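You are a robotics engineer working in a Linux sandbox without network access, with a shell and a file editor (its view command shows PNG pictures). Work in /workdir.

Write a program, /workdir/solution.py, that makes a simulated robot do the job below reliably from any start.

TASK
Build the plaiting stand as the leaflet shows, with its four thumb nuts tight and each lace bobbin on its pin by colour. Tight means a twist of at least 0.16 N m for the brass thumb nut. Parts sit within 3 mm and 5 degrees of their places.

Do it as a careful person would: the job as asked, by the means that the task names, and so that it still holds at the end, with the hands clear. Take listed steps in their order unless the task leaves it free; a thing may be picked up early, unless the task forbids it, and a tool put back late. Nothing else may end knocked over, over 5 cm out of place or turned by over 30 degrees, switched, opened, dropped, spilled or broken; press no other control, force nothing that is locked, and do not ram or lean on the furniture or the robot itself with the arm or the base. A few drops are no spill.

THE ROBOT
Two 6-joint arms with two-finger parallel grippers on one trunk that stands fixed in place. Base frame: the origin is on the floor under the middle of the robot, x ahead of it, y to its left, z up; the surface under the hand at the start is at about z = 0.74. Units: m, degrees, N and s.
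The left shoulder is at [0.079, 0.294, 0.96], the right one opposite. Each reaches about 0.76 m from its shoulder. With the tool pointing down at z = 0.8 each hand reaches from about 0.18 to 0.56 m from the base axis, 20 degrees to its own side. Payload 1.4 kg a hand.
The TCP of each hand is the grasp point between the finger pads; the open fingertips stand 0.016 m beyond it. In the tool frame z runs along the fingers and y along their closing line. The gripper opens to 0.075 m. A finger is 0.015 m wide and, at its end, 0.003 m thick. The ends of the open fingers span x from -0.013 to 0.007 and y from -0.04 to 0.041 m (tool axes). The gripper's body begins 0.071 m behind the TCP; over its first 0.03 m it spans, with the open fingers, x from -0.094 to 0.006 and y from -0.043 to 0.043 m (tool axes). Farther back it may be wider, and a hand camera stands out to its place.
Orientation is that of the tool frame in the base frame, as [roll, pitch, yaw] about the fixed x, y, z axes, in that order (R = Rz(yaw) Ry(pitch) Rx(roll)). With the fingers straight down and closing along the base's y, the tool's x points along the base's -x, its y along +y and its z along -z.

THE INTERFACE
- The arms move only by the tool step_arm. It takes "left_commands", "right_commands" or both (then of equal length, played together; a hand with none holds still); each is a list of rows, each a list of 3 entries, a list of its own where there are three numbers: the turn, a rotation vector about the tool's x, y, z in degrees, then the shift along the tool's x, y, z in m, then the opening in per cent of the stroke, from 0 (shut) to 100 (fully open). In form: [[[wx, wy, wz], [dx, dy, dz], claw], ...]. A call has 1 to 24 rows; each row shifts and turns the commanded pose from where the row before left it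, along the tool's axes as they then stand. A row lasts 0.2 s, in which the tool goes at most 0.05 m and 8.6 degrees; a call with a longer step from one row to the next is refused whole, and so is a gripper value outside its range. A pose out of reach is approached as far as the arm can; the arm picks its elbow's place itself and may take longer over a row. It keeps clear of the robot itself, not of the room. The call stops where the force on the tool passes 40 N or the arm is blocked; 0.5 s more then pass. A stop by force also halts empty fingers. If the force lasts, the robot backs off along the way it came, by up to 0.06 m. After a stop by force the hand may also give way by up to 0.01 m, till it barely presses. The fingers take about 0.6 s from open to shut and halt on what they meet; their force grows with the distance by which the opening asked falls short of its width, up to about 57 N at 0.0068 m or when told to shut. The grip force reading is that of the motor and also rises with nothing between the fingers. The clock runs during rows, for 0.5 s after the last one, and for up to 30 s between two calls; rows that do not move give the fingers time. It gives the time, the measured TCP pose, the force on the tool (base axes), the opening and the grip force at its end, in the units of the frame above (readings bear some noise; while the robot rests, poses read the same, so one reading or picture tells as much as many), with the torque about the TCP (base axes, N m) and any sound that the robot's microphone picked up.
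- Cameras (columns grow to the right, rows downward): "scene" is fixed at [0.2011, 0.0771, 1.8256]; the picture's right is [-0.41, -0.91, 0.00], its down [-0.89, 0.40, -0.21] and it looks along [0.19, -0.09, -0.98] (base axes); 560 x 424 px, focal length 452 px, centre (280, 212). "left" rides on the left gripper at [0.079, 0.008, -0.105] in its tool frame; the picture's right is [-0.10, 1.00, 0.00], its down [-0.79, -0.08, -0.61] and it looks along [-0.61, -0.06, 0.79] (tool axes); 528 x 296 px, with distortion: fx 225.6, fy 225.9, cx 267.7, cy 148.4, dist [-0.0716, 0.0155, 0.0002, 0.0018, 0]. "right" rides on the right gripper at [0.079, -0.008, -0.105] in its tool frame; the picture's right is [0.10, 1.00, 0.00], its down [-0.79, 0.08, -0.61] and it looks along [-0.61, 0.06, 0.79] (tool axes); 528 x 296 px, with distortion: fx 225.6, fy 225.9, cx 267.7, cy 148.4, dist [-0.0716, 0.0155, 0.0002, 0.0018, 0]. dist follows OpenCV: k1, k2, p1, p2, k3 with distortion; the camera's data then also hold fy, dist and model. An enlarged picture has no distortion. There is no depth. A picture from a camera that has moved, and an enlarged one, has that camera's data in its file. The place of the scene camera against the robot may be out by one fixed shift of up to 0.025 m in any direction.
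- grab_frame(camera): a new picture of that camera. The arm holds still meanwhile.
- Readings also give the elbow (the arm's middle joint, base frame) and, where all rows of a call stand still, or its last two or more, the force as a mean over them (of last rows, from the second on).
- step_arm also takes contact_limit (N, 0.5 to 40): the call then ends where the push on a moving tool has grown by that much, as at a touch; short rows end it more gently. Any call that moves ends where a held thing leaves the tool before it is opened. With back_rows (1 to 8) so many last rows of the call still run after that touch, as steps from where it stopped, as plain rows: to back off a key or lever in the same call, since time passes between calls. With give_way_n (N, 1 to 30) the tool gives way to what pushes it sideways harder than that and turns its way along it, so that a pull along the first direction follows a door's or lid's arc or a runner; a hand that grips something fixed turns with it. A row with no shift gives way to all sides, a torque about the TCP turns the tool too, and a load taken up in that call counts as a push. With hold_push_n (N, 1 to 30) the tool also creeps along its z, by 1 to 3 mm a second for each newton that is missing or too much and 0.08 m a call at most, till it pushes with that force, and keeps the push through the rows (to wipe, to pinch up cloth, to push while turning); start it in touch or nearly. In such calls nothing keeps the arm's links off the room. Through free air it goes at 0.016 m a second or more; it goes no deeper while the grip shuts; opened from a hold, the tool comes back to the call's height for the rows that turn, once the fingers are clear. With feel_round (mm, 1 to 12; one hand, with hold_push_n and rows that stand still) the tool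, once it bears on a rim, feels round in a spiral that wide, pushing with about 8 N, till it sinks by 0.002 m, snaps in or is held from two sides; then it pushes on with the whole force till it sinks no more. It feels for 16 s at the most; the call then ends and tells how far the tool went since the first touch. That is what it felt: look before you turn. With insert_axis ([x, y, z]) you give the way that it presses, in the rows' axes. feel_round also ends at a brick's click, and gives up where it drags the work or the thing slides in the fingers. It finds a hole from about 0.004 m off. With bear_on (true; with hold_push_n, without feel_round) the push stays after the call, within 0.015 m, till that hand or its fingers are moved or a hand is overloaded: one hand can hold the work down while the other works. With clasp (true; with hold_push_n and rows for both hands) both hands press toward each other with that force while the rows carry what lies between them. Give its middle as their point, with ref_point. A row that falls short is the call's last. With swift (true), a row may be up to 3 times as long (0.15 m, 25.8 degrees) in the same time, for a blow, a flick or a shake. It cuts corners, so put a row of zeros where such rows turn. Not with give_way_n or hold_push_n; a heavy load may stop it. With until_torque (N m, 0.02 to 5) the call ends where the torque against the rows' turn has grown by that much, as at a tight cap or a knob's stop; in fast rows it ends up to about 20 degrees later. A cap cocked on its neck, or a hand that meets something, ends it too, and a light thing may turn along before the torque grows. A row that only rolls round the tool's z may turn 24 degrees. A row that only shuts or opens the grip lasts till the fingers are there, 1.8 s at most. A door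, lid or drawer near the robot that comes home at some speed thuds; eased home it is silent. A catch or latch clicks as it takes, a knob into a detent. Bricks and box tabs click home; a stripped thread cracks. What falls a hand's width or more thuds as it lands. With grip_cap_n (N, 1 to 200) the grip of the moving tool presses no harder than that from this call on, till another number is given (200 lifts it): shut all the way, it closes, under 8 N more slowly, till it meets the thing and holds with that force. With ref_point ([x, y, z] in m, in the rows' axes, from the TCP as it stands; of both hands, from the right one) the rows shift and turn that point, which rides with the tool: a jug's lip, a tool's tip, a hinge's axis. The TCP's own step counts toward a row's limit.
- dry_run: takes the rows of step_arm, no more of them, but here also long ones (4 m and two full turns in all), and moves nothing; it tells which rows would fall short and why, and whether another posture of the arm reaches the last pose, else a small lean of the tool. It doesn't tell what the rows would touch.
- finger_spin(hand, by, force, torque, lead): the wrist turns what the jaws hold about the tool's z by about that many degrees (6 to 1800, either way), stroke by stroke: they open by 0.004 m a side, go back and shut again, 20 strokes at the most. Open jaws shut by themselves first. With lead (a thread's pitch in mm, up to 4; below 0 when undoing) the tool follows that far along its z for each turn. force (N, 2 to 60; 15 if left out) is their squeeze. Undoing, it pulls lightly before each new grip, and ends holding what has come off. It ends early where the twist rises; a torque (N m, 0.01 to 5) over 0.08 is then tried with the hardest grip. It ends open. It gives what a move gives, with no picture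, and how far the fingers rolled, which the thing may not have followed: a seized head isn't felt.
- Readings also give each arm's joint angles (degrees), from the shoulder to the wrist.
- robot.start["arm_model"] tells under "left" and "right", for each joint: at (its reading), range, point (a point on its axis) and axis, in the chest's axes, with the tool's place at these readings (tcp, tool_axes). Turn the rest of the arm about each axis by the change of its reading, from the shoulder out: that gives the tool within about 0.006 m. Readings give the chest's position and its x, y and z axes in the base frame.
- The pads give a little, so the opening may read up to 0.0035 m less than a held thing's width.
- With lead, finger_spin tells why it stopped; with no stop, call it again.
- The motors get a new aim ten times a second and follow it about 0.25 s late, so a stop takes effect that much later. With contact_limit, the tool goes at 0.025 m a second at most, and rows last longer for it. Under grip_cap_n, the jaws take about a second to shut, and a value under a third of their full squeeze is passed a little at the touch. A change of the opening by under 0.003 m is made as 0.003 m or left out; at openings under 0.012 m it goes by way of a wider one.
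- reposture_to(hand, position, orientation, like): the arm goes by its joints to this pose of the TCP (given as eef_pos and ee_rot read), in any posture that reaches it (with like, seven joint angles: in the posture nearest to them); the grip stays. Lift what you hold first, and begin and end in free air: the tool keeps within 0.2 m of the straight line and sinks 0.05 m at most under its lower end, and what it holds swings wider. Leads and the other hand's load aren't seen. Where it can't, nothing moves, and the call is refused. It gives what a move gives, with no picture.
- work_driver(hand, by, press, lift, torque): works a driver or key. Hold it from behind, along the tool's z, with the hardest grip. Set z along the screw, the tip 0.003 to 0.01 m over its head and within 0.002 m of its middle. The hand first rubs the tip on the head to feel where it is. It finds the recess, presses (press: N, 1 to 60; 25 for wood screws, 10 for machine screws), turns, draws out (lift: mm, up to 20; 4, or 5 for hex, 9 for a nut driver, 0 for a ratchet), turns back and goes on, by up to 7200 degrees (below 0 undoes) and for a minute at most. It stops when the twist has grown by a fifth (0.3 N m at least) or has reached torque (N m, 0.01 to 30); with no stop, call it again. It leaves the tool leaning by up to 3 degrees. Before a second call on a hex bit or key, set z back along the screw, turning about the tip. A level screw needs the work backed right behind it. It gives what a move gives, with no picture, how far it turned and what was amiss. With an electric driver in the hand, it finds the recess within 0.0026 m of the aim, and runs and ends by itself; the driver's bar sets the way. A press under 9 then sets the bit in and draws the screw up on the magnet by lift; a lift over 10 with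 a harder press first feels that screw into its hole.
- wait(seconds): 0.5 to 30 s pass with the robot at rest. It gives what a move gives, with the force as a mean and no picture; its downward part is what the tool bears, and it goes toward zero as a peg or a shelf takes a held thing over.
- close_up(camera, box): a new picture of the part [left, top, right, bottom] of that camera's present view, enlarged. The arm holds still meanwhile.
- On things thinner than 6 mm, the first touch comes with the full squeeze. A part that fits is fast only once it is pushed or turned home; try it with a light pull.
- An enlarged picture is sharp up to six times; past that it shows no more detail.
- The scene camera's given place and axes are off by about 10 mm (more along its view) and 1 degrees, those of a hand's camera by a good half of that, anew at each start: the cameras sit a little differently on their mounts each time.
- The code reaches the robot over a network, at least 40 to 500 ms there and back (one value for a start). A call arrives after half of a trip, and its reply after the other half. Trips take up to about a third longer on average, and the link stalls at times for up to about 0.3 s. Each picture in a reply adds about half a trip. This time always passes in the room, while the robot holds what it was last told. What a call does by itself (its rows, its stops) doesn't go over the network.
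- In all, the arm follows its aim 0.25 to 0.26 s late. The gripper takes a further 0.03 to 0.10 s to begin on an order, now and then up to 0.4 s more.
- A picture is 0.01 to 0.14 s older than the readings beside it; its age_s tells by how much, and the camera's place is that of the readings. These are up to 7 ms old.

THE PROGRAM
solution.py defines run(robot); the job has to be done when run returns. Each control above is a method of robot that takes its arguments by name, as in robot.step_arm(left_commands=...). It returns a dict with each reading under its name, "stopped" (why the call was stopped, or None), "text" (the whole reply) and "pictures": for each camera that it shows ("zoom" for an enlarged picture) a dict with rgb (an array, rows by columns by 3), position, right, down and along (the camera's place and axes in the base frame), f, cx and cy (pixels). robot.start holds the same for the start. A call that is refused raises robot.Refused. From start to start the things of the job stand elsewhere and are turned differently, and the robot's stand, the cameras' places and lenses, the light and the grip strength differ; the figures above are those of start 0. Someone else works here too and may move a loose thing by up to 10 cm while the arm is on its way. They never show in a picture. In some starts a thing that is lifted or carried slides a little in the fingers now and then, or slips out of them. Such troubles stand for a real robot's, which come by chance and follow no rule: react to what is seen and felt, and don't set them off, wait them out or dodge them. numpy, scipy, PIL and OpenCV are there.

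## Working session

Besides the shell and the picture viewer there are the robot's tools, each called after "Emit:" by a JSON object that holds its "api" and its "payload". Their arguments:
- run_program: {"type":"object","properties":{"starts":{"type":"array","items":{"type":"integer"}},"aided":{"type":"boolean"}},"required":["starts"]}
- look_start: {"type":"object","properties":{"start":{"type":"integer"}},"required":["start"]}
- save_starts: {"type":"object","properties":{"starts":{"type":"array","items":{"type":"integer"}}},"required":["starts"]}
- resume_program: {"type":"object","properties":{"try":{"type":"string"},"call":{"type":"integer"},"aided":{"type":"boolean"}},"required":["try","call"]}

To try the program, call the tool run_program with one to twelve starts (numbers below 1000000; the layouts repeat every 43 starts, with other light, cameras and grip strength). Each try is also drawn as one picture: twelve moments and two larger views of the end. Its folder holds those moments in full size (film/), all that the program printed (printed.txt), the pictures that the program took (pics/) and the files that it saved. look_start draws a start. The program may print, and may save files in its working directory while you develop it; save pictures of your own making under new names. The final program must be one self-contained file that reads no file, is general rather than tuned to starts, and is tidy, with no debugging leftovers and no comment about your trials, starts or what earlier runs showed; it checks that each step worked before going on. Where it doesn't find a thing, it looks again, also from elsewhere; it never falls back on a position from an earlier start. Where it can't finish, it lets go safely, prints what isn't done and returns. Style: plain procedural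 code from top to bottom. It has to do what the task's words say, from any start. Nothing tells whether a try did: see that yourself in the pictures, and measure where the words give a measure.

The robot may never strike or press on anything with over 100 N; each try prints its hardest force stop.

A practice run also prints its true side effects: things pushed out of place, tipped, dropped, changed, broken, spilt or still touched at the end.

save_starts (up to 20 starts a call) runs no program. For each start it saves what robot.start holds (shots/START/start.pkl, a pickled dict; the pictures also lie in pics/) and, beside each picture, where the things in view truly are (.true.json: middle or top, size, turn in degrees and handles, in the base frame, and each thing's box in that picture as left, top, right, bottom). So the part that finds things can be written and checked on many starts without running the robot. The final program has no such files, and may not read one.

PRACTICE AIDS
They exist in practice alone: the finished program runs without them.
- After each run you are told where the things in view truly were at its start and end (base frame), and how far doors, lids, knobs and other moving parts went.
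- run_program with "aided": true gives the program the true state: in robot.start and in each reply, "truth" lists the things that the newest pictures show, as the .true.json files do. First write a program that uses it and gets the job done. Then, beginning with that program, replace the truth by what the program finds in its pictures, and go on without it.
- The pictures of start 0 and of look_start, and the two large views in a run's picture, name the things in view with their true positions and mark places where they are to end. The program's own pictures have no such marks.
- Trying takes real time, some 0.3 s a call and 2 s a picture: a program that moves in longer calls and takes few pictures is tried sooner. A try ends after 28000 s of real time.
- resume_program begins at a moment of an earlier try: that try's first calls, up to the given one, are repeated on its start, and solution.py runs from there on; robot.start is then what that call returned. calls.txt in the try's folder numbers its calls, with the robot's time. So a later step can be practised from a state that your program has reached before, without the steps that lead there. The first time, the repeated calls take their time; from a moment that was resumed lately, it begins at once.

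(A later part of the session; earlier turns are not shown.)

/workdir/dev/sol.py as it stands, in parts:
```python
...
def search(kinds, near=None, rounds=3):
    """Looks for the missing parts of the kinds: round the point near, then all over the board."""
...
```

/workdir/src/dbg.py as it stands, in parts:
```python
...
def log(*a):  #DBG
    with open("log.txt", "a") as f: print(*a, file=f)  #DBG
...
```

Emit:
{"api": "run_program", "payload": {"starts": [0,2,4,6,7,11,19,13]}}

```text
start 0: the program ran to its end; ended at 325 s after 201 calls; force stops 0; side effects: none; picture: runs/036_start0/film.png
truly, at the start (base frame, m): plaiting stand foot middle [0.445, 0.165, 0.784], turned -90.0 degrees; brass counterweight middle [0.278, 0.414, 0.76], turned 176.0 degrees; brass counterweight middle [0.272, -0.023, 0.76], turned 21.0 degrees; stand leg middle [0.53, 0.02, 0.823], turned -90.0 degrees; stand leg middle [0.53, -0.032, 0.823], turned -90.0 degrees; stand leg middle [0.53, -0.084, 0.823], turned -90.0 degrees; stand leg middle [0.53, -0.136, 0.823], turned -90.0 degrees; round stand top middle [0.47, 0.395, 0.784], turned -90.0 degrees; white lace guide middle [0.304, 0.18, 0.764], turned -90.0 degrees; red lace bobbin middle [0.375, -0.027, 0.771], turned -90.0 degrees; red lace bobbin middle [0.458, -0.118, 0.771], turned 31.0 degrees; black lace bobbin middle [0.445, 0.03, 0.771], turned -90.0 degrees; black lace bobbin middle [0.406, -0.236, 0.757], turned -122.0 degrees; teal lace bobbin middle [0.423, -0.169, 0.771], turned -158.0 degrees; teal lace bobbin middle [0.375, 0.03, 0.771], turned -90.0 degrees; orange lace bobbin middle [0.375, -0.084, 0.771], turned -90.0 degrees
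truly, at the end (base frame, m): plaiting stand foot middle [0.445, 0.165, 0.784], turned -90.0 degrees; brass counterweight middle [0.445, 0.165, 0.791], turned 133.0 degrees; brass counterweight middle [0.271, -0.02, 0.76], turned 20.0 degrees; stand leg middle [0.53, 0.02, 0.823], turned -90.0 degrees; stand leg middle [0.53, -0.032, 0.823], turned -90.0 degrees; stand leg middle [0.53, -0.084, 0.823], turned -90.0 degrees; stand leg middle [0.53, -0.136, 0.823], turned -90.0 degrees; round stand top middle [0.47, 0.395, 0.784], turned -90.0 degrees; white lace guide middle [0.304, 0.18, 0.764], turned -90.0 degrees; red lace bobbin middle [0.375, -0.027, 0.771], turned -90.0 degrees; red lace bobbin middle [0.458, -0.118, 0.771], turned 31.0 degrees; black lace bobbin middle [0.445, 0.03, 0.771], turned -90.0 degrees; black lace bobbin middle [0.406, -0.236, 0.757], turned -122.0 degrees; teal lace bobbin middle [0.423, -0.169, 0.771], turned -158.0 degrees; teal lace bobbin middle [0.375, 0.03, 0.771], turned -90.0 degrees; orange lace bobbin middle [0.375, -0.084, 0.771], turned -90.0 degrees
Trying again: the fingers do not get round the weight
Trying again: the fingers do not get round the weight
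Trying again: the fingers do not get round the weight
Trying again: the fingers do not get round the weight
Trying again: the fingers do not get round the weight
Trying again: the fingers do not get round the weight
Trying again: the fingers do not get round the weight
Trying again: the fingers do not get round the weight
Stopped: a weight could not be fitted
Not done: weight, leg, leg, leg, leg, top, nut, nut, nut, nut, guide, teal bobbin, orange bobbin, orange bobbin, red bobbin, red bobbin, black bobbin, black bobbin, teal bobbin

start 2: the program ran to its end; ended at 2698 s after 1625 calls; force stops 0; side effects: none; picture: runs/036_start2/film.png
truly, at the start (base frame, m): plaiting stand foot middle [0.445, 0.165, 0.784], turned -90.0 degrees; brass counterweight middle [0.243, 0.01, 0.76], turned -122.0 degrees; brass counterweight middle [0.229, -0.062, 0.757], turned -159.0 degrees; stand leg middle [0.53, 0.02, 0.823], turned -90.0 degrees; stand leg middle [0.53, -0.032, 0.823], turned -90.0 degrees; stand leg middle [0.53, -0.084, 0.823], turned -90.0 degrees; stand leg middle [0.53, -0.136, 0.823], turned -90.0 degrees; round stand top middle [0.47, 0.395, 0.784], turned -90.0 degrees; white lace guide middle [0.271, 0.161, 0.764], turned 99.0 degrees; red lace bobbin middle [0.375, -0.027, 0.771], turned -90.0 degrees; red lace bobbin middle [0.493, -0.109, 0.771], turned 15.0 degrees; black lace bobbin middle [0.445, 0.03, 0.771], turned -90.0 degrees; black lace bobbin middle [0.399, -0.182, 0.771], turned -154.0 degrees; teal lace bobbin middle [0.471, -0.186, 0.771], turned -60.0 degrees; teal lace bobbin middle [0.396, 0.022, 0.771], turned -177.0 degrees; orange lace bobbin middle [0.414, -0.09, 0.771], turned -26.0 degrees
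truly, at the end (base frame, m): plaiting stand foot middle [0.446, 0.164, 0.784], turned -90.0 degrees; brass counterweight middle [0.446, 0.164, 0.791], turned -61.0 degrees; brass counterweight middle [0.447, 0.164, 0.803], turned 180.0 degrees; stand leg middle [0.481, 0.13, 0.839], turned -90.0 degrees; stand leg middle [0.48, 0.198, 0.839], turned -180.0 degrees; stand leg middle [0.412, 0.198, 0.839], turned -90.0 degrees; stand leg middle [0.412, 0.13, 0.839], turned 0.0 degrees; round stand top middle [0.448, 0.164, 0.901], turned -90.0 degrees; white lace guide middle [0.271, 0.161, 0.764], turned 99.0 degrees; red lace bobbin middle [0.375, -0.027, 0.771], turned -90.0 degrees; red lace bobbin middle [0.494, -0.109, 0.771], turned 15.0 degrees; black lace bobbin middle [0.445, 0.03, 0.771], turned -90.0 degrees; black lace bobbin middle [0.4, -0.182, 0.771], turned -154.0 degrees; teal lace bobbin middle [0.472, -0.186, 0.771], turned -60.0 degrees; teal lace bobbin middle [0.396, 0.022, 0.771], turned -177.0 degrees; orange lace bobbin middle [0.414, -0.09, 0.771], turned -26.0 degrees
Trying again: the fingers do not get round the weight
Trying again: the nut has left the fingers
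Trying again: the nut does not go onto its seat
Trying again: the nut does not go onto its seat
Trying again: the nut is not on its seat
Trying again: the nut does not go onto its seat
Trying again: the nut does not go onto its seat
Trying again: the nut does not go onto its seat
Putting back: the nut has left the fingers
Stopped: a nut could not be fitted
Not done: nut, nut, guide, teal bobbin, orange bobbin, orange bobbin, red bobbin, red bobbin, black bobbin, black bobbin, teal bobbin

start 4: the program ran to its end; ended at 1206 s after 580 calls; force stops 0; side effects: none; picture: runs/036_start4/film.png
truly, at the start (base frame, m): plaiting stand foot middle [0.486, 0.088, 0.784], turned -179.0 degrees; brass counterweight middle [0.288, -0.052, 0.76], turned -129.0 degrees; brass counterweight middle [0.342, -0.12, 0.76], turned -89.0 degrees; stand leg middle [0.572, -0.086, 0.823], turned -92.0 degrees; stand leg middle [0.57, -0.138, 0.823], turned -92.0 degrees; stand leg middle [0.568, -0.19, 0.823], turned -92.0 degrees; stand leg middle [0.567, -0.242, 0.823], turned -92.0 degrees; round stand top middle [0.523, 0.291, 0.784], turned -92.0 degrees; white lace guide middle [0.314, 0.107, 0.764], turned -151.0 degrees; red lace bobbin middle [0.415, -0.128, 0.771], turned -92.0 degrees; red lace bobbin middle [0.525, -0.21, 0.771], turned 104.0 degrees; black lace bobbin middle [0.497, -0.052, 0.771], turned 169.0 degrees; black lace bobbin middle [0.438, -0.24, 0.771], turned -71.0 degrees; teal lace bobbin middle [0.458, -0.288, 0.771], turned -172.0 degrees; teal lace bobbin middle [0.436, -0.075, 0.771], turned -38.0 degrees; orange lace bobbin middle [0.446, -0.171, 0.771], turned 68.0 degrees
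truly, at the end (base frame, m): plaiting stand foot middle [0.487, 0.088, 0.784], turned -179.0 degrees; brass counterweight middle [0.486, 0.088, 0.791], turned -98.0 degrees; brass counterweight middle [0.487, 0.088, 0.803], turned -59.0 degrees; stand leg middle [0.453, 0.053, 0.839], turned -89.0 degrees; stand leg middle [0.452, 0.121, 0.839], turned -89.0 degrees; stand leg middle [0.52, 0.123, 0.839], turned -89.0 degrees; stand leg middle [0.521, 0.055, 0.839], turned 1.0 degrees; round stand top middle [0.488, 0.088, 0.901], turned -179.0 degrees; white lace guide middle [0.314, 0.107, 0.764], turned -151.0 degrees; red lace bobbin middle [0.415, -0.128, 0.771], turned -92.0 degrees; red lace bobbin middle [0.525, -0.21, 0.771], turned 104.0 degrees; black lace bobbin middle [0.497, -0.052, 0.771], turned 169.0 degrees; black lace bobbin middle [0.438, -0.24, 0.771], turned -71.0 degrees; teal lace bobbin middle [0.459, -0.288, 0.771], turned -172.0 degrees; teal lace bobbin middle [0.436, -0.075, 0.771], turned -38.0 degrees; orange lace bobbin middle [0.446, -0.171, 0.771], turned 68.0 degrees
Trying again: the leg does not go onto its seat
Trying again: the fingers do not get round the leg
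Trying again: the stand is not where it was
Trying again: the stand is not where it was
Trying again: no way is open to take a nut
Trying again: no way is open to take a nut
Trying again: no way is open to take a nut
Trying again: no way is open to take a nut
Trying again: no way is open to take a nut
Trying again: no way is open to take a nut
Trying again: no way is open to take a nut
Trying again: no way is open to take a nut
Stopped: a nut could not be fitted
Not done: nut, guide, teal bobbin, orange bobbin, orange bobbin, red bobbin, red bobbin, black bobbin, black bobbin, teal bobbin

start 6: the program ran to its end; ended at 895 s after 536 calls; force stops 0; side effects: none; picture: runs/036_start6/film.png
truly, at the start (base frame, m): plaiting stand foot middle [0.47, 0.164, 0.784], turned -4.0 degrees; brass counterweight middle [0.322, 0.067, 0.76], turned -120.0 degrees; brass counterweight middle [0.332, 0.399, 0.76], turned -75.0 degrees; stand leg middle [0.584, 0.018, 0.823], turned -91.0 degrees; stand leg middle [0.583, -0.034, 0.823], turned -91.0 degrees; stand leg middle [0.582, -0.086, 0.823], turned -91.0 degrees; stand leg middle [0.581, -0.138, 0.823], turned -91.0 degrees; round stand top middle [0.53, 0.394, 0.784], turned -91.0 degrees; white lace guide middle [0.313, 0.245, 0.764], turned -34.0 degrees; red lace bobbin middle [0.428, -0.026, 0.771], turned -91.0 degrees; red lace bobbin middle [0.497, -0.084, 0.771], turned -91.0 degrees; black lace bobbin middle [0.499, 0.03, 0.771], turned -91.0 degrees; black lace bobbin middle [0.545, -0.221, 0.752], turned 13.0 degrees; teal lace bobbin middle [0.538, -0.177, 0.771], turned -72.0 degrees; teal lace bobbin middle [0.453, 0.03, 0.771], turned 166.0 degrees; orange lace bobbin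 middle [0.427, -0.083, 0.771], turned -91.0 degrees
truly, at the end (base frame, m): plaiting stand foot middle [0.471, 0.164, 0.784], turned -4.0 degrees; brass counterweight middle [0.471, 0.164, 0.791], turned -94.0 degrees; brass counterweight middle [0.47, 0.165, 0.803], turned -114.0 degrees; stand leg middle [0.502, 0.128, 0.839], turned -94.0 degrees; stand leg middle [0.507, 0.196, 0.839], turned -94.0 degrees; stand leg middle [0.439, 0.201, 0.839], turned -95.0 degrees; stand leg middle [0.434, 0.133, 0.839], turned -4.0 degrees; round stand top middle [0.471, 0.165, 0.901], turned -93.0 degrees; white lace guide middle [0.471, 0.165, 0.897], turned -23.0 degrees; red lace bobbin middle [0.428, -0.026, 0.771], turned -91.0 degrees; red lace bobbin middle [0.497, -0.084, 0.771], turned -91.0 degrees; black lace bobbin middle [0.535, 0.133, 0.916], turned -125.0 degrees; black lace bobbin middle [0.545, -0.221, 0.752], turned 13.0 degrees; teal lace bobbin middle [0.538, -0.177, 0.771], turned -72.0 degrees; teal lace bobbin middle [0.453, 0.029, 0.771], turned 166.0 degrees; orange lace bobbin middle [0.427, -0.083, 0.771], turned -91.0 degrees
Trying again: the left hand did not get through
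Stopped: a bobbin could not be fitted
Not done: teal bobbin, orange bobbin, orange bobbin, red bobbin, red bobbin, black bobbin, teal bobbin

start 7: the program ran to its end; ended at 1076 s after 556 calls; force stops 0; side effects: none; picture: runs/036_start7/film.png
truly, at the start (base frame, m): plaiting stand foot middle [0.545, 0.015, 0.784], turned -90.0 degrees; brass counterweight middle [0.425, -0.012, 0.76], turned -118.0 degrees; brass counterweight middle [0.417, -0.102, 0.76], turned 0.0 degrees; stand leg middle [0.63, -0.13, 0.823], turned -90.0 degrees; stand leg middle [0.63, -0.182, 0.823], turned -90.0 degrees; stand leg middle [0.63, -0.234, 0.823], turned -90.0 degrees; stand leg middle [0.63, -0.286, 0.823], turned -90.0 degrees; round stand top middle [0.57, 0.245, 0.784], turned -90.0 degrees; white lace guide middle [0.4, 0.07, 0.764], turned -90.0 degrees; red lace bobbin middle [0.46, -0.194, 0.771], turned 1.0 degrees; red lace bobbin middle [0.578, -0.225, 0.771], turned 129.0 degrees; black lace bobbin middle [0.545, -0.12, 0.771], turned -90.0 degrees; black lace bobbin middle [0.458, -0.328, 0.771], turned -173.0 degrees; teal lace bobbin middle [0.564, -0.28, 0.771], turned 56.0 degrees; teal lace bobbin middle [0.475, -0.12, 0.771], turned -90.0 degrees; orange lace bobbin middle [0.475, -0.234, 0.771], turned -90.0 degrees
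truly, at the end (base frame, m): plaiting stand foot middle [0.545, 0.015, 0.784], turned -90.0 degrees; brass counterweight middle [0.545, 0.015, 0.803], turned -118.0 degrees; brass counterweight middle [0.545, 0.015, 0.791], turned 16.0 degrees; stand leg middle [0.511, 0.049, 0.839], turned -90.0 degrees; stand leg middle [0.511, -0.019, 0.839], turned -91.0 degrees; stand leg middle [0.579, 0.049, 0.839], turned -89.0 degrees; stand leg middle [0.579, -0.019, 0.839], turned -90.0 degrees; round stand top middle [0.545, 0.015, 0.901], turned 180.0 degrees; white lace guide middle [0.546, 0.014, 0.897], turned -60.0 degrees; red lace bobbin middle [0.46, -0.194, 0.771], turned 1.0 degrees; red lace bobbin middle [0.578, -0.225, 0.771], turned 129.0 degrees; black lace bobbin middle [0.545, -0.12, 0.771], turned -90.0 degrees; black lace bobbin middle [0.573, -0.052, 0.916], turned -143.0 degrees; teal lace bobbin middle [0.612, -0.013, 0.916], turned 85.0 degrees; teal lace bobbin middle [0.612, 0.042, 0.916], turned -59.0 degrees; orange lace bobbin middle [0.475, -0.234, 0.771], turned -90.0 degrees
Stopped: a bobbin could not be fitted
Not done: orange bobbin, orange bobbin, red bobbin, red bobbin, black bobbin

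start 11: the program ran to its end; ended at 1133 s after 635 calls; force stops 0; side effects: none; picture: runs/036_start11/film.png
truly, at the start (base frame, m): plaiting stand foot middle [0.395, -0.035, 0.784], turned -90.0 degrees; brass counterweight middle [0.26, -0.221, 0.76], turned 99.0 degrees; brass counterweight middle [0.221, 0.115, 0.76], turned 137.0 degrees; stand leg middle [0.48, -0.18, 0.823], turned -90.0 degrees; stand leg middle [0.48, -0.232, 0.823], turned -90.0 degrees; stand leg middle [0.48, -0.284, 0.823], turned -90.0 degrees; stand leg middle [0.48, -0.336, 0.823], turned -90.0 degrees; round stand top middle [0.42, 0.195, 0.784], turned -90.0 degrees; white lace guide middle [0.215, -0.092, 0.764], turned -93.0 degrees; red lace bobbin middle [0.325, -0.227, 0.771], turned -90.0 degrees; red lace bobbin middle [0.395, -0.284, 0.771], turned -90.0 degrees; black lace bobbin middle [0.395, -0.17, 0.771], turned -90.0 degrees; black lace bobbin middle [0.361, -0.361, 0.771], turned 146.0 degrees; teal lace bobbin middle [0.434, -0.431, 0.752], turned 7.0 degrees; teal lace bobbin middle [0.341, -0.174, 0.771], turned -159.0 degrees; orange lace bobbin middle [0.325, -0.284, 0.771], turned -90.0 degrees
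truly, at the end (base frame, m): plaiting stand foot middle [0.395, -0.035, 0.784], turned -90.0 degrees; brass counterweight middle [0.395, -0.035, 0.791], turned 85.0 degrees; brass counterweight middle [0.396, -0.035, 0.803], turned 61.0 degrees; stand leg middle [0.357, -0.073, 0.841], turned -90.0 degrees; stand leg middle [0.357, -0.005, 0.84], turned -90.0 degrees; stand leg middle [0.424, -0.005, 0.853], turned -90.0 degrees; stand leg middle [0.426, -0.073, 0.84], turned -90.0 degrees; round stand top middle [0.387, -0.044, 0.908], turned -179.0 degrees; white lace guide middle [0.215, -0.092, 0.764], turned -93.0 degrees; red lace bobbin middle [0.325, -0.227, 0.771], turned -90.0 degrees; red lace bobbin middle [0.395, -0.284, 0.771], turned -90.0 degrees; black lace bobbin middle [0.395, -0.17, 0.771], turned -90.0 degrees; black lace bobbin middle [0.361, -0.361, 0.771], turned 146.0 degrees; teal lace bobbin middle [0.434, -0.431, 0.752], turned 7.0 degrees; teal lace bobbin middle [0.341, -0.174, 0.771], turned -159.0 degrees; orange lace bobbin middle [0.325, -0.284, 0.771], turned -90.0 degrees
Trying again: the top does not go onto its seat
Trying again: the stand is not where it was
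Trying again: the stand is not where it was
Trying again: the stand is not where it was
Trying again: the nut does not go onto its seat
Trying again: the stand is not where it was
Trying again: the stand is not where it was
Trying again: the stand is not where it was
Trying again: the nut does not go onto its seat
Trying again: the stand is not where it was
Trying again: the stand is not where it was
Trying again: the stand is not where it was
Trying again: the nut does not go onto its seat
Trying again: the stand is not where it was
Trying again: the stand is not where it was
Trying again: the stand is not where it was
Trying again: the nut does not go onto its seat
Trying again: the fingers do not get round the nut
Stopped: a nut could not be fitted
Not done: nut, nut, nut, nut, guide, teal bobbin, orange bobbin, orange bobbin, red bobbin, red bobbin, black bobbin, black bobbin, teal bobbin

start 19: the program ran to its end; ended at 2486 s after 1304 calls; force stops 0; side effects: none; picture: runs/036_start19/film.png
truly, at the start (base frame, m): plaiting stand foot middle [0.431, 0.058, 0.784], turned -90.0 degrees; brass counterweight middle [0.252, 0.095, 0.76], turned -84.0 degrees; brass counterweight middle [0.253, 0.219, 0.76], turned -175.0 degrees; stand leg middle [0.516, -0.087, 0.823], turned -90.0 degrees; stand leg middle [0.516, -0.139, 0.823], turned -90.0 degrees; stand leg middle [0.515, -0.191, 0.823], turned -90.0 degrees; stand leg middle [0.515, -0.243, 0.823], turned -90.0 degrees; round stand top middle [0.456, 0.288, 0.784], turned -90.0 degrees; white lace guide middle [0.324, 0.431, 0.76], turned 78.0 degrees; red lace bobbin middle [0.361, -0.134, 0.771], turned -90.0 degrees; red lace bobbin middle [0.463, -0.194, 0.771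], turned 140.0 degrees; black lace bobbin middle [0.431, -0.077, 0.771], turned -90.0 degrees; black lace bobbin middle [0.4, -0.276, 0.771], turned -62.0 degrees; teal lace bobbin middle [0.472, -0.35, 0.752], turned -1.0 degrees; teal lace bobbin middle [0.361, -0.077, 0.771], turned -90.0 degrees; orange lace bobbin middle [0.36, -0.191, 0.771], turned -90.0 degrees
truly, at the end (base frame, m): plaiting stand foot middle [0.432, 0.058, 0.784], turned -90.0 degrees; brass counterweight middle [0.431, 0.059, 0.791], turned -52.0 degrees; brass counterweight middle [0.431, 0.059, 0.803], turned -145.0 degrees; stand leg middle [0.398, 0.089, 0.84], turned -90.0 degrees; stand leg middle [0.398, 0.024, 0.839], turned 0.0 degrees; stand leg middle [0.466, 0.094, 0.84], turned -91.0 degrees; stand leg middle [0.466, 0.025, 0.839], turned -90.0 degrees; round stand top middle [0.47, 0.106, 0.868], turned 172.0 degrees; white lace guide middle [0.324, 0.432, 0.759], turned 78.0 degrees; red lace bobbin middle [0.361, -0.133, 0.771], turned -90.0 degrees; red lace bobbin middle [0.464, -0.194, 0.771], turned 140.0 degrees; black lace bobbin middle [0.431, -0.077, 0.771], turned -90.0 degrees; black lace bobbin middle [0.401, -0.276, 0.771], turned -62.0 degrees; teal lace bobbin middle [0.472, -0.35, 0.752], turned -1.0 degrees; teal lace bobbin middle [0.361, -0.076, 0.771], turned -90.0 degrees; orange lace bobbin middle [0.361, -0.19, 0.771], turned -90.0 degrees
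Trying again: the leg does not go onto its seat
Trying again: the top has left the fingers
Trying again: a top is not to be found
Trying again: a top is not to be found
Trying again: a top is not to be found
Trying again: a top is not to be found
Trying again: a top is not to be found
Trying again: a top is not to be found
Stopped: a top could not be fitted
Not done: top, nut, nut, nut, nut, guide, teal bobbin, orange bobbin, orange bobbin, red bobbin, red bobbin, black bobbin, black bobbin, teal bobbin

start 13: the program ran to its end; ended at 1375 s after 627 calls; force stops 0; side effects: none; picture: runs/036_start13/film.png
truly, at the start (base frame, m): plaiting stand foot middle [0.395, 0.015, 0.784], turned -90.0 degrees; brass counterweight middle [0.211, 0.037, 0.76], turned -161.0 degrees; brass counterweight middle [0.219, -0.139, 0.76], turned 51.0 degrees; stand leg middle [0.48, -0.13, 0.823], turned -90.0 degrees; stand leg middle [0.48, -0.182, 0.823], turned -90.0 degrees; stand leg middle [0.48, -0.234, 0.823], turned -90.0 degrees; stand leg middle [0.48, -0.286, 0.823], turned -90.0 degrees; round stand top middle [0.42, 0.245, 0.784], turned -90.0 degrees; white lace guide middle [0.218, 0.126, 0.764], turned 179.0 degrees; red lace bobbin middle [0.325, -0.177, 0.771], turned -90.0 degrees; red lace bobbin middle [0.43, -0.237, 0.771], turned -49.0 degrees; black lace bobbin middle [0.391, -0.092, 0.771], turned 176.0 degrees; black lace bobbin middle [0.335, -0.372, 0.757], turned 111.0 degrees; teal lace bobbin middle [0.42, -0.295, 0.771], turned -49.0 degrees; teal lace bobbin middle [0.344, -0.136, 0.771], turned 11.0 degrees; orange lace bobbin middle [0.325, -0.234, 0.771], turned -90.0 degrees
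truly, at the end (base frame, m): plaiting stand foot middle [0.396, 0.016, 0.784], turned -90.0 degrees; brass counterweight middle [0.396, 0.016, 0.803], turned -58.0 degrees; brass counterweight middle [0.396, 0.016, 0.791], turned -9.0 degrees; stand leg middle [0.362, 0.05, 0.839], turned -1.0 degrees; stand leg middle [0.361, -0.018, 0.839], turned -90.0 degrees; stand leg middle [0.43, 0.05, 0.839], turned -90.0 degrees; stand leg middle [0.43, -0.018, 0.84], turned -90.0 degrees; round stand top middle [0.396, 0.017, 0.901], turned -90.0 degrees; white lace guide middle [0.218, 0.126, 0.764], turned 179.0 degrees; red lace bobbin middle [0.325, -0.177, 0.771], turned -90.0 degrees; red lace bobbin middle [0.43, -0.237, 0.771], turned -49.0 degrees; black lace bobbin middle [0.391, -0.092, 0.771], turned 176.0 degrees; black lace bobbin middle [0.335, -0.372, 0.757], turned 111.0 degrees; teal lace bobbin middle [0.42, -0.295, 0.771], turned -49.0 degrees; teal lace bobbin middle [0.344, -0.136, 0.771], turned 11.0 degrees; orange lace bobbin middle [0.325, -0.234, 0.771], turned -90.0 degrees
Trying again: the fingers do not get round the weight
Trying again: the leg does not go onto its seat
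Trying again: no clear way for the right hand
Trying again: no clear way for the right hand
Trying again: no clear way for the right hand
Trying again: no clear way for the right hand
Trying again: no clear way for the right hand
Trying again: no clear way for the right hand
Trying again: no clear way for the right hand
Trying again: no clear way for the right hand
Stopped: a guide could not be fitted
Not done: guide, teal bobbin, orange bobbin, orange bobbin, red bobbin, red bobbin, black bobbin, black bobbin, teal bobbin
```

```bash
cd /workdir/runs; for s in 0 2 4 6 7 11 13 19; do echo "== $s: $(grep -h 'END cpu' 036_start$s/log.txt) $(grep 'checkpoint' 036_start$s/log.txt | tail -1)"; done; grep -v '^   \[\|likely\|seen ' 036_start0/log.txt | awk '/survey/,0' | cut -c1-150 | head -70
```

```text
== 0: END cpu 67 rss ['VmHWM:\t  171212 kB\n'] == checkpoint trouble: call 199 t=319.4 wall=07:34:05 cpu=66
== 2: END cpu 585 rss ['VmHWM:\t  172032 kB\n'] == checkpoint trouble: call 1397 t=2252.6 wall=09:02:36 cpu=416
== 4: END cpu 584 rss ['VmHWM:\t  172836 kB\n'] == checkpoint trouble: call 579 t=1201.2 wall=08:06:00 cpu=584
== 6: END cpu 203 rss ['VmHWM:\t  172412 kB\n'] == checkpoint set_bobbin: call 510 t=819.9 wall=07:50:25 cpu=150
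== 7: END cpu 172 rss ['VmHWM:\t  172304 kB\n'] == checkpoint set_bobbin: call 515 t=920.8 wall=07:51:49 cpu=125
== 11: END cpu 167 rss ['VmHWM:\t  172176 kB\n'] == checkpoint trouble: call 633 t=1126.7 wall=08:00:36 cpu=166
== 13: END cpu 197 rss ['VmHWM:\t  172204 kB\n'] == checkpoint trouble: call 627 t=1374.3 wall=08:15:53 cpu=197
== 19: END cpu 642 rss ['VmHWM:\t  172304 kB\n'] == checkpoint trouble: call 1303 t=2483.8 wall=08:35:00 cpu=642
== checkpoint survey: call 84 t=138.4 wall=07:27:20 cpu=47
plan weight left tilt 10 cost 2.9 yaws -60 -13
plan weight left tilt 0 cost 4.5 yaws 30 -13
inspect weight 0.82 [ 5.9 -2.6  0.1  0.  -0.   0. ]
plan weight left tilt 10 cost 2.9 yaws -60 -13
plan weight left tilt 0 cost 4.5 yaws 30 -13
inspect weight 0.79 [ 0.9  1.2 -0.   0.  -0.  -0. ]
      settle [-0.3 -0.4  4.1 -0.1  0.1 -0.1]
      settle [-0.3 -0.3  4.1 -0.1  0.1 -0.1]
      settle [-0.2 -0.1  4.   0.   0.2  0.1]
   at grip [-0.2 -0.2  4.  -0.   0.1 -0. ]
TROUBLE the fingers do not get round the weight
== checkpoint trouble: call 96 t=156.0 wall=07:27:57 cpu=50
plan weight left tilt 10 cost 4.5 yaws -90 -13
plan weight left tilt 0 cost 4.5 yaws 30 -13
inspect weight 0.75 [-3.5 -2.5 -0.   0.   0.  -0. ]
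      settle [ 0.8  2.5 -1.9  0.4  0.1  0. ]
      settle [ 0.7  0.1  3.7  0.  -0.1  0.1]
      settle [ 0.4 -0.2  3.7  0.  -0.2 -0. ]
      settle [ 0.5 -0.1  3.6  0.  -0.2  0.1]
   at grip [ 0.5 -0.1  3.5  0.  -0.2  0.1]
TROUBLE the fingers do not get round the weight
== checkpoint trouble: call 106 t=170.0 wall=07:28:35 cpu=52
plan weight left tilt 0 cost 5.4 yaws -30 -13
plan weight left tilt 0 cost 4.5 yaws 30 -13
inspect weight 0.71 [-1.4 -1.9  0.   0.  -0.  -0. ]
      settle [-0.9  0.3 -4.3  0.   0.2 -0.1]
      settle [-0.6  0.1 -3.2 -0.1  0.4  0.1]
      settle [ 0.2  1.2 -1.3  0.   0.2  0.1]
   at grip [ 0.4  0.2 -1.   0.1 -0.1 -0.1]
   closed 0.037 57.0 [-0.1 -0.2  0.2  0.1  0.   0. ]
   stand 3.0 0.88 0.65 [-2.33 -1.79  0.74  0.01 -0.02 -0.36]
   hold 0.73 0.79 [ 0.09 -0.15  0.16 -0.03  0.13  0.  ]
== checkpoint hover_weight: call 122 t=201.3 wall=07:29:29 cpu=54
   attempt 0 [ 0.2  0.1 -9.8] offset [0. 0. 0.] drift [ 0.2  1.  -0.3 -0.4 -0.  -0.1] [0.5, -0.7, 0.3] 204.6
   sink [ 0.3 -0.7  8.7] [1.0, -1.4, -0.7]
   sink [ 0.4 -1.  -0.6] [-0.3, 0.6, 2.9]
   stand 2.0 0.77 0.79 [ 0.39  1.55  0.14 -0.01  0.02  0.18]
   in place? weight 0.82 0.78 [ 0.1  0.2  1.  -0.1 -0.  -0. ]
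== checkpoint set_weight: call 130 t=214.2 wall=07:29:56 cpu=54
plan weight left tilt 5 cost 4.2 yaws -30 -14
inspect weight 0.76 [ 3.4  3.8  0.  -0.   0.  -0. ]
      settle [ 0.2 -0.   3.9 -0.  -0.2  0.1]
      settle [ 0.1 -0.1  4.  -0.  -0.2  0.1]
      settle [ 0.4 -0.1  3.9 -0.  -0.2 -0.2]
   at grip [ 0.1 -0.3  4.  -0.3  0.1 -0. ]
TROUBLE the fingers do not get round the weight
== checkpoint trouble: call 139 t=228.4 wall=07:30:25 cpu=56
plan weight left tilt 10 cost 5.0 yaws -120 -14
inspect weight 0.75 [-4.9 -3.8 -0.   0.  -0.  -0. ]
plan weight left tilt 10 cost 4.9 yaws -120 -14
inspect weight 0.74 [ 0.4  0.2  0.  -0.   0.  -0. ]
      settle [ 0.6 -0.5  3.6 -0.2 -0.2  0.1]
      settle [ 0.1 -0.9  3.4  0.1 -0.  -0.1]
      settle [ 0.6 -0.5  3.4  0.1 -0.  -0. ]
   at grip [ 0.6 -0.5  3.4  0.1 -0.  -0. ]
TROUBLE the fingers do not get round the weight
== checkpoint trouble: call 151 t=245.2 wall=07:31:03 cpu=58
plan weight left tilt 10 cost 6.6 yaws -150 -14
inspect weight 0.74 [-1.   1.7  0.  -0.  -0.  -0. ]
      settle [ 1.   0.6 -3.2  0.2 -0.1  0.1]
      settle [ 0.   1.  -3.5  0.2 -0.1 -0.1]
      settle [ 0.9  0.2 -3.2 -0.1 -0.2  0. ]
      settle [ 0.4  0.1  3.5 -0.3 -0.4 -0. ]
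      settle [ 1.3  0.8  3.4 -0.2 -0.3  0.2]
      settle [-0.  -0.4  3.7 -0.2 -0.2 -0.1]
   at grip [ 0.8  0.2  3.6 -0.2 -0.2  0. ]
TROUBLE the fingers do not get round the weight
== checkpoint trouble: call 163 t=261.5 wall=07:31:39 cpu=59
plan weight left tilt 0 cost 7.5 yaws 15 -14
```

```bash
cd /workdir/runs; f(){ grep -v '^   \[\|likely\|settle\|^   seen ' 036_start$1/log.txt | sed 's/ wall=.*//; s/  */ /g; s/\[ /[/g'; }; f 2 | awk '/set_top/,0' | cut -c1-120 | grep -v '^plan' | head -75
```

```text
== checkpoint set_top: call 371 t=646.0
inspect nut 0.82 [1. -0.5 0. 0. -0. 0. ]
 at grip [1. -0.2 0.9 -0.1 -0.1 -0. ]
 closed 0.0192 55.5 [-0.1 0.1 -0.1 0.1 0. 0.3]
 stand 3.0 0.73 0.52 [-0.32 -0.9 0.81 0. -0.04 -0.14]
 hold 0.78 0.67 [-0.01 0.02 -0.3 -0.01 -0.08 0. ]
== checkpoint hover_nut: call 385 t=673.2
 attempt 0 [0.5 -0.7 -4.6] offset [0. 0. 0.] drift [-0.3 1.5 -1.6 -0.1 0.3 -0.1] [0.4, -0.1, 2.8] 676.4
 stand 1.0 0.72 0.51 [-0.35 -0.34 -0.02 0.01 -0.01 -0.15]
 hold 0.81 0.67 [0.12 0.05 -0.15 -0.01 -0.07 0. ]
 seen [0.8 -0.1 -4.5]
 thread 0.9 0.3
 stand 2.0 0.72 0.58 [0.56 1.19 -0.97 -0.05 0.06 0.37]
 in place? nut 0.75 0.99 [0.1 0.3 0.5 -0.1 -0. 0. ]
== checkpoint placed_nut: call 393 t=683.5
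== checkpoint set_nut: call 394 t=684.6
inspect nut 0.83 [-0.5 0.2 -0. 0. 0. -0. ]
 at grip [0.3 -0.1 0.5 0. -0. -0.1]
 closed 0.0197 54.9 [-0.6 -0.1 -0.8 -0. 0.1 0. ]
 stop: left stopped in row 7 (left hand): the held thing left the tool; the commanded pose is now the measured one
TROUBLE the nut has left the fingers
== checkpoint trouble: call 404 t=703.5
inspect nut 0.81 [0.7 0.8 0. -0. -0. -0. ]
 at grip [0.4 -0.2 0.3 -0.1 0.1 -0. ]
 closed 0.0186 55.0 [0.1 0.1 0.1 -0.1 -0. 0.1]
 stand 3.0 0.72 0.62 [-0.41 0.16 0.11 0.02 -0.04 0.12]
 hold 0.82 0.66 [-0.05 0.02 -0.3 -0.01 -0.05 0. ]
== checkpoint hover_nut: call 423 t=732.6
 attempt 0 [-0.7 -1.2 -4.1] offset [0. 0. 0.] drift [-0.1 1. -3.9 -0.1 0.5 -0. ] [1.5, 0.6, 3.0] 735.8
 stand 1.0 0.66 0.6 [-0.5 -0.43 0.04 0.01 -0.01 -0.09]
 hold 0.79 0.66 [0.1 0.03 -0.14 -0.01 -0.04 0. ]
 seen [-0.3 -0.6 -4.1]
 thread -0.0 0.7
 stand 2.0 0.69 0.69 [0.89 0.62 -0.34 -0.03 0.06 0.02]
 in place? nut 0.73 0.99 [-0. 0.1 -0.4 -0. -0.1 0. ]
== checkpoint placed_nut: call 431 t=742.6
== checkpoint set_nut: call 432 t=743.7
inspect nut 0.83 [0.5 -0.2 0. 0. 0. 0. ]
 at grip [-0.6 -0.5 0.1 -0.3 0. -0.2]
 closed 0.0197 54.5 [-0.2 0.6 -0.1 0.4 0. 0.4]
 stand 3.0 0.76 0.73 [-0.34 -0.2 -0.17 0.01 -0. 0.08]
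 hold 0.84 0.74 [0.11 0.09 0.02 -0. 0.01 0. ]
== checkpoint hover_nut: call 444 t=767.8
 attempt 0 [0.1 -0.1 -9.5] offset [0. 0. 0.] drift [-0. 0.1 3.6 -0.2 -0.1 -0.1] [-0.7, -1.2, 2.8] 771.0
 stand 1.0 0.72 0.62 [0.03 -0.28 -0.12 -0. 0. 0.14]
 hold 0.86 0.71 [0.01 0.01 -0.01 -0.01 -0. 0. ]
 seen [-0. 0.3 -9.3]
 thread 3.7 3.9
 attempt 1 [1.4 -0.9 -0.7] offset [1.2 -0.9 0. ] drift [0. -0. 3.6 -0.2 -0.1 -0.1] [0.9, -0.6, 7.8] 774.9
 stand 1.0 0.73 0.67 [0.18 0.43 -0.12 -0.02 0.01 0.07]
 hold 0.83 0.73 [0.04 0. -0.04 -0.01 0.02 0. ]
 seen [1.2 -1.3 -0.6]
 thread -1.1 3.7
 attempt 2 [3.2 -3.1 -0.6] offset [2.7 -1.8 0. ] drift [0.1 -0. 3.6 -0.2 -0.1 -0.1] [1.9, -0.8, 8.3] 778.8
 stand 1.0 0.75 0.67 [-0.07 0.06 -0.15 -0.01 0. 0.13]
 hold 0.84 0.73 [0.02 0. -0.02 -0.01 0.03 0. ]
 seen [3.2 -3.1 -0.5]
 thread 0.7 5.7
 attempt 3 [-1.1 -0.2 -9.1] offset [0. 0. 0.] drift [0.2 -0.5 3.6 -0.2 -0.1 -0.1] [0.2, 0.0, 4.6] 782.7
 stand 1.0 0.7 0.62 [-0.36 -0.1 -0.01 0. -0.01 -0.15]
 hold 0.85 0.73 [-0. 0. -0.01 -0.01 -0. 0. ]
 seen [-0.6 -0.2 -9. ]
 thread 3.3 3.9
 attempt 4 [3.7 -2.2 -0.6] offset [2.7 -1.5 0. ] drift [-0.1 -0.6 3.6 -0.2 -0.1 -0.1] [0.2, -0.2, 9.1] 786.6
 stand 1.0 0.76 0.66 [-0.06 0.26 -0.12 -0.01 0. -0.1 ]
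 hold 0.84 0.73 [0.03 0.01 -0.01 -0.01 0.02 0. ]
 seen [3.8 -2.5 -0.5]
 thread 0.9 5.7
 attempt 5 [0.5 -0.1 -8.6] offset [0.6 0. 0. ] drift [0.2 -0.9 3.6 -0.2 -0.1 -0.1] [1.3, 1.0, 4.1] 790.5
 stand 1.0 0.71 0.62 [0.02 -0.23 0.14 0.01 0. -0.14]
 hold 0.87 0.73 [-0.01 0. -0.01 -0.01 -0. 0. ]
 seen [0.6 0.1 -8.7]
 thread 3.6 3.1
 attempt 6 [1. -0.2 -8.6] offset [2.4 -1.2 0. ] drift [0.1 -0.9 3.6 -0.2 -0.1 -0.1] [1.2, 0.1, 3.7] 794.4
 stand 1.0 0.75 0.63 [0.09 -0.13 0.12 0.01 0. -0.06]
```

```bash
cd /workdir/runs; cat > /workdir/dev/brief.py <<'EOF'
import sys,re
run=sys.argv[1]; a=sys.argv[2] if len(sys.argv)>2 else 'checkpoint survey'; b=sys.argv[3] if len(sys.argv)>3 else 'NEVER'
on=False; out=[]; num=lambda s:[float(x) for x in re.findall(r'-?\d+\.?\d*',s)]
f=lambda v:','.join('%.0f'%x if abs(x)>=10 else '%.1f'%x for x in v)
last_plan=''
for l in open(f'/workdir/runs/{run}/log.txt'):
    l=l.rstrip()
    if not on: on=bool(re.search(a,l)); continue
    if re.search(b,l): break
    t=l.strip(); v=num(t)
    if t.startswith('attempt'): out.append(f'a({f(v[1:4])})')
    elif t.startswith('plan'): last_plan=' '.join(t.split()[2:5:2])
    elif t.startswith('inspect'): out.append(f'{t.split()[1]}[{last_plan}] i{v[0]}({f(v[1:4])})')
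    elif t.startswith('at grip'): out.append(f'g{v[2]}')
    elif t.startswith('closed'): out.append(f'c{v[0]*1000:.1f}')
    elif t.startswith('sink'): out.append(f's{v[2]}')
    elif t.startswith('hold') and (v[0]<.55 or max(map(abs,v[2:8]))>1.2): out.append(f'HOLD{v[0]}({f(v[2:8])})')
    elif t.startswith('stand') and (v[1]<.5 or max(map(abs,v[3:9]))>4): out.append(f'STAND{v[1]}/{v[2]}({f(v[3:9])})')
    elif t.startswith('in place'): out.append(f'P{v[0]}({f(v[2:5])})')
    elif t.startswith('stroke '): out.append('.')
    elif t.startswith('step'): out.append(f'{v[1]}')
    elif t.startswith('strokes'): out.append(t)
    elif t.startswith('== check'):
        if 'hover' in t: out.append('|H%d'%v[0])
        else: out.append('=%s@%d/%ds\n'%(t.split()[2][:-1],v[0],v[1]))
    elif t.startswith(('TROUBLE','stop','gone','seek')): out.append(t[:60].upper())
print(' '.join(out))
EOF
python3 /workdir/dev/brief.py 036_start2 | cut -c1-700
```

```text
weight[left 10] i0.83(5.2,1.0,0.1) g0.3 c36.2 HOLD0.51(-0.0,0.2,-0.2,0.0,0.1,-0.0) |H100 a(1.5,-0.6,-9.8) s8.3 s-2.2 P0.8(-0.2,-0.1,0.1) =set_weight@108/159s
 weight[right -70] i0.87(-1.8,2.8,0.1) g-0.3 c36.2 weight[left 10] i0.82(5.6,-8.4,1.2) weight[left 10] i0.8(0.8,1.1,-0.0) g3.6 TROUBLE THE FINGERS DO NOT GET ROUND THE WEIGHT =trouble@136/242s
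 weight[left 10] i0.75(-2.7,1.3,6.2) weight[left 10] i0.83(0.7,0.6,0.3) g0.0 c36.2 |H151 a(0.4,-0.4,-9.1) s0.2 P0.83(0.0,-0.0,0.9) =set_weight@158/275s
 leg[right 45] i0.83(7.6,-0.5,0.0) leg[right 45] i0.82(-0.8,-0.0,0.0) g-0.2 c17.0 HOLD0.59(1.4,-0.1,0.2,0.0,0.4,-0.0) |H178 a(-0.0,0.2,-3.8) s10.0 a(1.9,0.3,-3.8) a(3.8,-0.2,-8.2) s-3.0 P0.79(-0.0,0.1,-0.1) =set_leg@192/339s
 leg[left 55] i0.82(5.4,-0.7,0.0) g1.4 c17.0 HOLD0.47(-0.8,0.2,-0.1,-0.1,-0.2,0.1) |H208 a(0.4,0.2,-4.0) s9.7 a(0.2,-0.4,-3.3) a(2.1,1.0,-3.1) a(0.8,1.0,-3.1) a(0.5,0.6,-3.0) a(3.2,0.1,-3.7) a(1.6,0.3,-3.0) a(1.7,0.2,-3.0) a(2.3,-0.5,-3.1) a(-1.6,1.1,-3.0) a(0.6,0.3,-2.6) a(1.5,-0.5,-2.9) |H252 a(0.7,0.7,-3.8) s9.7 a(-0.2,-2.6,-3.4) a(-0.4,-2.1,-3.5) a(-0.6,0.1,-3.7) a(1.2,-0.3,-3.6) a(-0.4,-4.4,-9.4) s-2.8 P0.87(-0.1,-0.0,-0.6) =set_leg@275/467s
 leg[right 30] i0.84(-6.9,1.2,-0.1) leg[right 30] i0.76(1.9,-0.7,0.1) g-1.7 c17.0 HOLD0.54(-0.5,0.1,-0.0,-0.2,-0.1,0.1) |H295 a(0.1,1.7,-0.7) a(0.4,-0.0,-9.5) s-0.1 P0.86(0.1,-0.0,-0.6) =set_leg@305/526s
 leg[left 45] i0.81(2.5,0.1,0.1) g-0.5 c17.0 HOLD0.47(0.2,0.1,-0.2,-0.1,0.1,0.1) |H324 a(1.9,-0.4,-7.7) s-2.8 P0.85(0.0,-0.0,-1.4) =set_leg@331/578s
 top[left 10] i0.85(0.8,1.4,-0.1) g0.5 c59.9 |H346 a(-0.4,3.8,0.4) a(-0.9,2.5,0.0) a(0.1,-0.8,0.8) a(0.8,-0.8,0.8) a(0.3,-1.6,0.5) a(2.3,1.7,-0.9) s19.7 s11.7 s4.1 s3.9 a(-0.6,-1.6,-9.2) s6.9 s2.0 s2.0 P0.83(-0.1,-0.3,0.4) =set_top@371/646s
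 nut[left 10] i0.82(1.0,-0.5,0.0) g0.9 c19.2 |H385 a(0.5,-0.7,-4.6) P0.75(0.1,0.3,0.5) =placed_nut@393/683s
 =set_nut@394/684s
 nut[left 10] i0.83(-0.5,0.2,-0.0) g0.5 c19.7 STOP: LEFT STOPPED IN ROW 7 (LEFT HAND): THE HELD THING LEFT TROUBLE THE NUT HAS LEFT THE FINGERS =trouble@404/703s
 nut[left 10] i0.81(0.7,0.8,0.0) g0.3 c18.6 |H423 a(-0.7,-1.2,-4.1) P0.73(-0.0,0.1,-0.4) =placed_nut@431/742s
 =set_nut@432/743s
 nut[left 10] i0.83(0.5,-0.2,0.0) g0.1 c19.7 |H444 a(0.1,-0.1,-9.5) a(1.4,-0.9,-0.7) a(3.2,-3.1,-0.6) a(-1.1,-0.2,-9.1) a(3.7,-2.2,-0.6) a(0.5,-0.1,-8.6) a(1.0,-0.2,-8.6) a(6.5,-4.2,-0.4) a(2.2,-2.2,-0.2) a(0.5,-0.9,-0.5) a(0.8,0.4,-0.7) a(-0.6,0.8,-0.6) |H486 a(0.0,-0.6,-9.4) a(2.8,-1.1,-0.8) a(4.2,-0.1,-0.5) a(-0.6,0.7,-9.1) a(3.0,0.2,-0.8) a(-0.2,1.1,-9.1) a(1.7,0.2,-0.7) a(-0.6,-0.1,-9.0) a(0.5,0.6,-8.5) a(6.6,0.1,-0.6) a(0.8,-0.0,-9.2) a(-0.9,0.5,-8.3) |H528 a(0.4,-0.0,-9.3) a(0.6,-0.8,-8.8) a(0.9,-1.2,-9.0) a(-0.0,-0.0,-9.1) a(0.6,-1.2,-9.0) a(2.1,-3.2,-0.7) a(1.2,1.1,-0.7) a(1.7,0.1,-0.4) a(0.0,0.7,-0.7) a(2.3,-5.4,-0.5) a(0.3,-2.7,-0.6) a(-1.5,0.9,-0.6) STAND0.49/0.64(0.4,0.9,0.0,-0.
 nut[left 10] i0.83(0.2,0.6,-0.2) g-0.5 c19.7 |H587 a(1.0,-0.1,-9.5) a(-0.1,-0.1,-9.5) a(1.1,0.2,-8.1) a(4.6,0.4,-0.9) a(3.2,1.1,-1.0) a(-1.1,-0.2,-8.5) a(5.2,2.8,-0.9) a(1.8,1.5,-0.6) a(2.6,2.2,-0.6) a(0.0,1.2,-8.3) a(3.5,0.9,-0.8) a(0.1,0.2,-0.5) |H630 a(1.1,-0.0,-9.1) a(2.3,-1.5,-0.9) STAND0.47/0.56(0.8,0.3,0.0,-0.0,0.0,-0.0) a(1.9,-4.2,-1.5) a(-2.5,-0.1,-9.9) STAND0.46/0.55(-1.5,0.1,-0.1,-0.0,-0.0,-0.1) a(1.3,-3.4,-1.5) a(0.9,-0.9,-1.3) a(0.9,0.0,-1.4) a(0.6,0.8,-1.1) a(-0.5,-1.3,-1.4) a(-1.1,-0.6,-1.4) a(-0.2,1.7,-1.3) a(-1.6,-0.5,-10) |H673 a(0.9,0.1,-8.6) a(3.2,0.7,-0.7) a(1.9,1.6,-0.7) a(-1.0,0.5,-9.0) a(2.3,3.4,-0.4) a(-0.9,-0.2,-8.8) a(1.9,1.2,-0.7) a(0.2,0.2,-0.2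) a(-1.6,-0.8,-9.0
 nut[left 5] i0.84(0.5,-0.0,-0.2) g0.5 c19.7 |H734 a(0.4,-0.6,-9.5) a(0.1,-0.5,-9.7) a(2.3,-2.1,-1.5) a(0.4,-2.8,-1.1) a(0.6,-3.3,-1.5) a(-2.9,0.6,-9.7) a(-1.8,-1.1,-9.5) a(-0.4,-6.4,-1.4) a(0.3,-3.7,-1.3) a(-2.3,0.4,-9.7) STAND0.36/0.51(-1.2,0.1,0.2,-0.0,-0.0,-0.1) a(1.7,-3.4,-0.9) STAND0.29/0.52(0.3,-0.2,0.1,0.0,0.0,-0.0) a(-3.0,0.9,-9.6) STAND0.33/0.5(-1.1,0.4,0.1,-0.0,-0.0,0.0) |H777 a(0.8,-1.2,-5.7) P0.73(-0.3,-0.2,-3.2) P0.74(-0.2,0.2,-3.4) P0.72(-0.2,-0.4,-3.6) P0.66(0.3,0.5,-4.0) TROUBLE THE NUT IS NOT ON ITS SEAT =trouble@791/1274s
 nut[left -10] i0.6(-0.2,-1.9,0.0) g0.4 c19.7 |H991 a(0.7,-3.0,1.2) a(-0.6,-2.3,1.3) a(0.5,-1.4,1.3) a(0.4,-1.1,1.6) a(0.1,-1.1,1.7) a(0.4,-0.5,2.0) a(-2.1,-0.9,2.0) a(-0.3,0.2,2.3) a(-1.0,-2.7,2.3) a(-1.1,-1.0,2.6) a(0.7,0.7,2.5) a(1.5,1.4,2.5) |H1033 a(0.3,-2.0,2.0) a(-0.2,-0.4,2.1) a(-1.7,-0.5,1.8) a(-0.3,-0.4,2.1) a(-2.0,-1.6,2.2) a(0.2,-0.8,1.9) a(-0.8,0.7,1.9) a(1.9,1.0,2.1) a(-1.4,-0.3,1.9) a(-0.5,-2.6,2.0) a(0.9,0.5,2.1) a(-1.4,1.1,2.1) |H1075 a(0.8,-3.0,2.3) STAND0.35/0.56(0.2,0.0,0.0,-0.0,0.0,0.0) a(1.0,-5.1,2.7) a(0.2,-2.0,2.7) a(-0.9,-1.9,2.7) a(-0.3,-0.8,2.7) a(-1.2,-0.8,2.6) a(0.3,-1.1,2.5) a(-0.2,-1.7,2.7) a(-0.1,-2.0,2.7) a(-0.2,-0.5,3.1) a(-0.9,0.1,2.7) a(0.6,1.2,2.7) TROUBL
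 nut[left 10] i0.78(1.0,0.4,-1.1) g0.3 c19.7 STAND0.75/0.71(-0.2,4.8,0.2,-0.2,-0.0,-0.1) |H1133 a(0.6,-0.8,2.2) a(-2.0,0.6,2.2) a(-0.4,0.0,2.5) a(-0.8,0.7,2.5) a(-1.2,2.2,2.6) a(-2.0,1.3,2.8) a(0.6,-0.1,2.6) a(-0.1,2.3,2.5) a(-3.1,1.7,2.5) a(-2.6,0.7,2.5) a(-1.2,-0.1,2.7) a(-1.9,1.6,2.8) |H1175 a(1.2,-0.9,2.2) a(-0.6,-1.1,2.3) a(-1.8,0.1,2.2) a(-1.7,-0.2,2.4) a(-0.1,0.2,2.6) a(-2.8,1.9,2.3) a(-4.1,-1.0,2.5) a(-2.9,-1.0,2.5) a(-3.2,0.1,2.6) a(-1.2,0.4,2.6) a(-2.4,1.2,2.5) a(1.5,-0.1,2.7) |H1217 a(-0.2,0.6,2.1) a(-0.4,2.4,2.1) a(-0.6,0.9,2.4) a(-1.2,0.9,2.5) a(0.5,-0.8,2.2) a(-1.5,1.7,2.3) a(-0.6,-0.1,2.5) a(0.1,-1.3,2.3) a(-1.8,2.1,2.5) a(0.6,-1.0,2.6) a(-0.3,2.7,2.8) a(-1.3,2.9,2.4) TROUBLE 
 nut[left 30] i0.86(0.7,-1.8,0.0) g0.7 c18.4 |H1275 a(8.1,-2.3,3.8) STAND0.38/0.79(0.4,-0.0,0.2,0.0,0.0,-0.0) STAND0.64/0.83(5.4,-1.3,0.9,0.1,0.1,1.0) a(5.1,-2.3,2.7) a(2.4,-0.9,2.8) a(0.6,-0.3,2.8) a(-0.3,-0.3,2.6) a(-0.7,-0.4,2.5) a(-0.7,-0.3,2.6) a(-1.9,0.5,2.7) a(-3.3,0.0,2.8) a(-3.7,0.2,2.6) a(-3.5,1.2,2.6) a(-2.1,0.7,2.4) |H1317 a(6.0,-2.5,3.1) STAND0.47/0.67(0.5,-0.1,0.2,0.0,0.0,0.0) a(3.1,-1.2,3.0) a(2.5,-0.1,3.3) a(1.2,1.5,3.1) a(1.1,0.4,3.3) a(1.4,0.1,3.3) a(1.1,0.4,3.1) a(-0.1,1.2,3.5) a(-0.6,2.0,3.2) a(-1.5,2.8,3.0) a(0.4,0.6,3.3) a(-2.0,2.4,3.2) STAND0.68/0.83(-4.5,1.9,0.7,0.0,-0.4,-0.8) |H1359 a(5.0,-0.9,2.8) STAND0.45/0.78(0.2,-0.2,0.1,0.0,0.0,0.0) a(2.0,0.2,2.6) a(1.4,-0.7,2.
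 STOP: LEFT STOPPED IN ROW 13 (LEFT HAND): THE HELD THING LEF nut[right 45] i0.88(1.9,6.2,0.0) nut[left 10] i0.84(-1.4,-8.0,-0.0)
```

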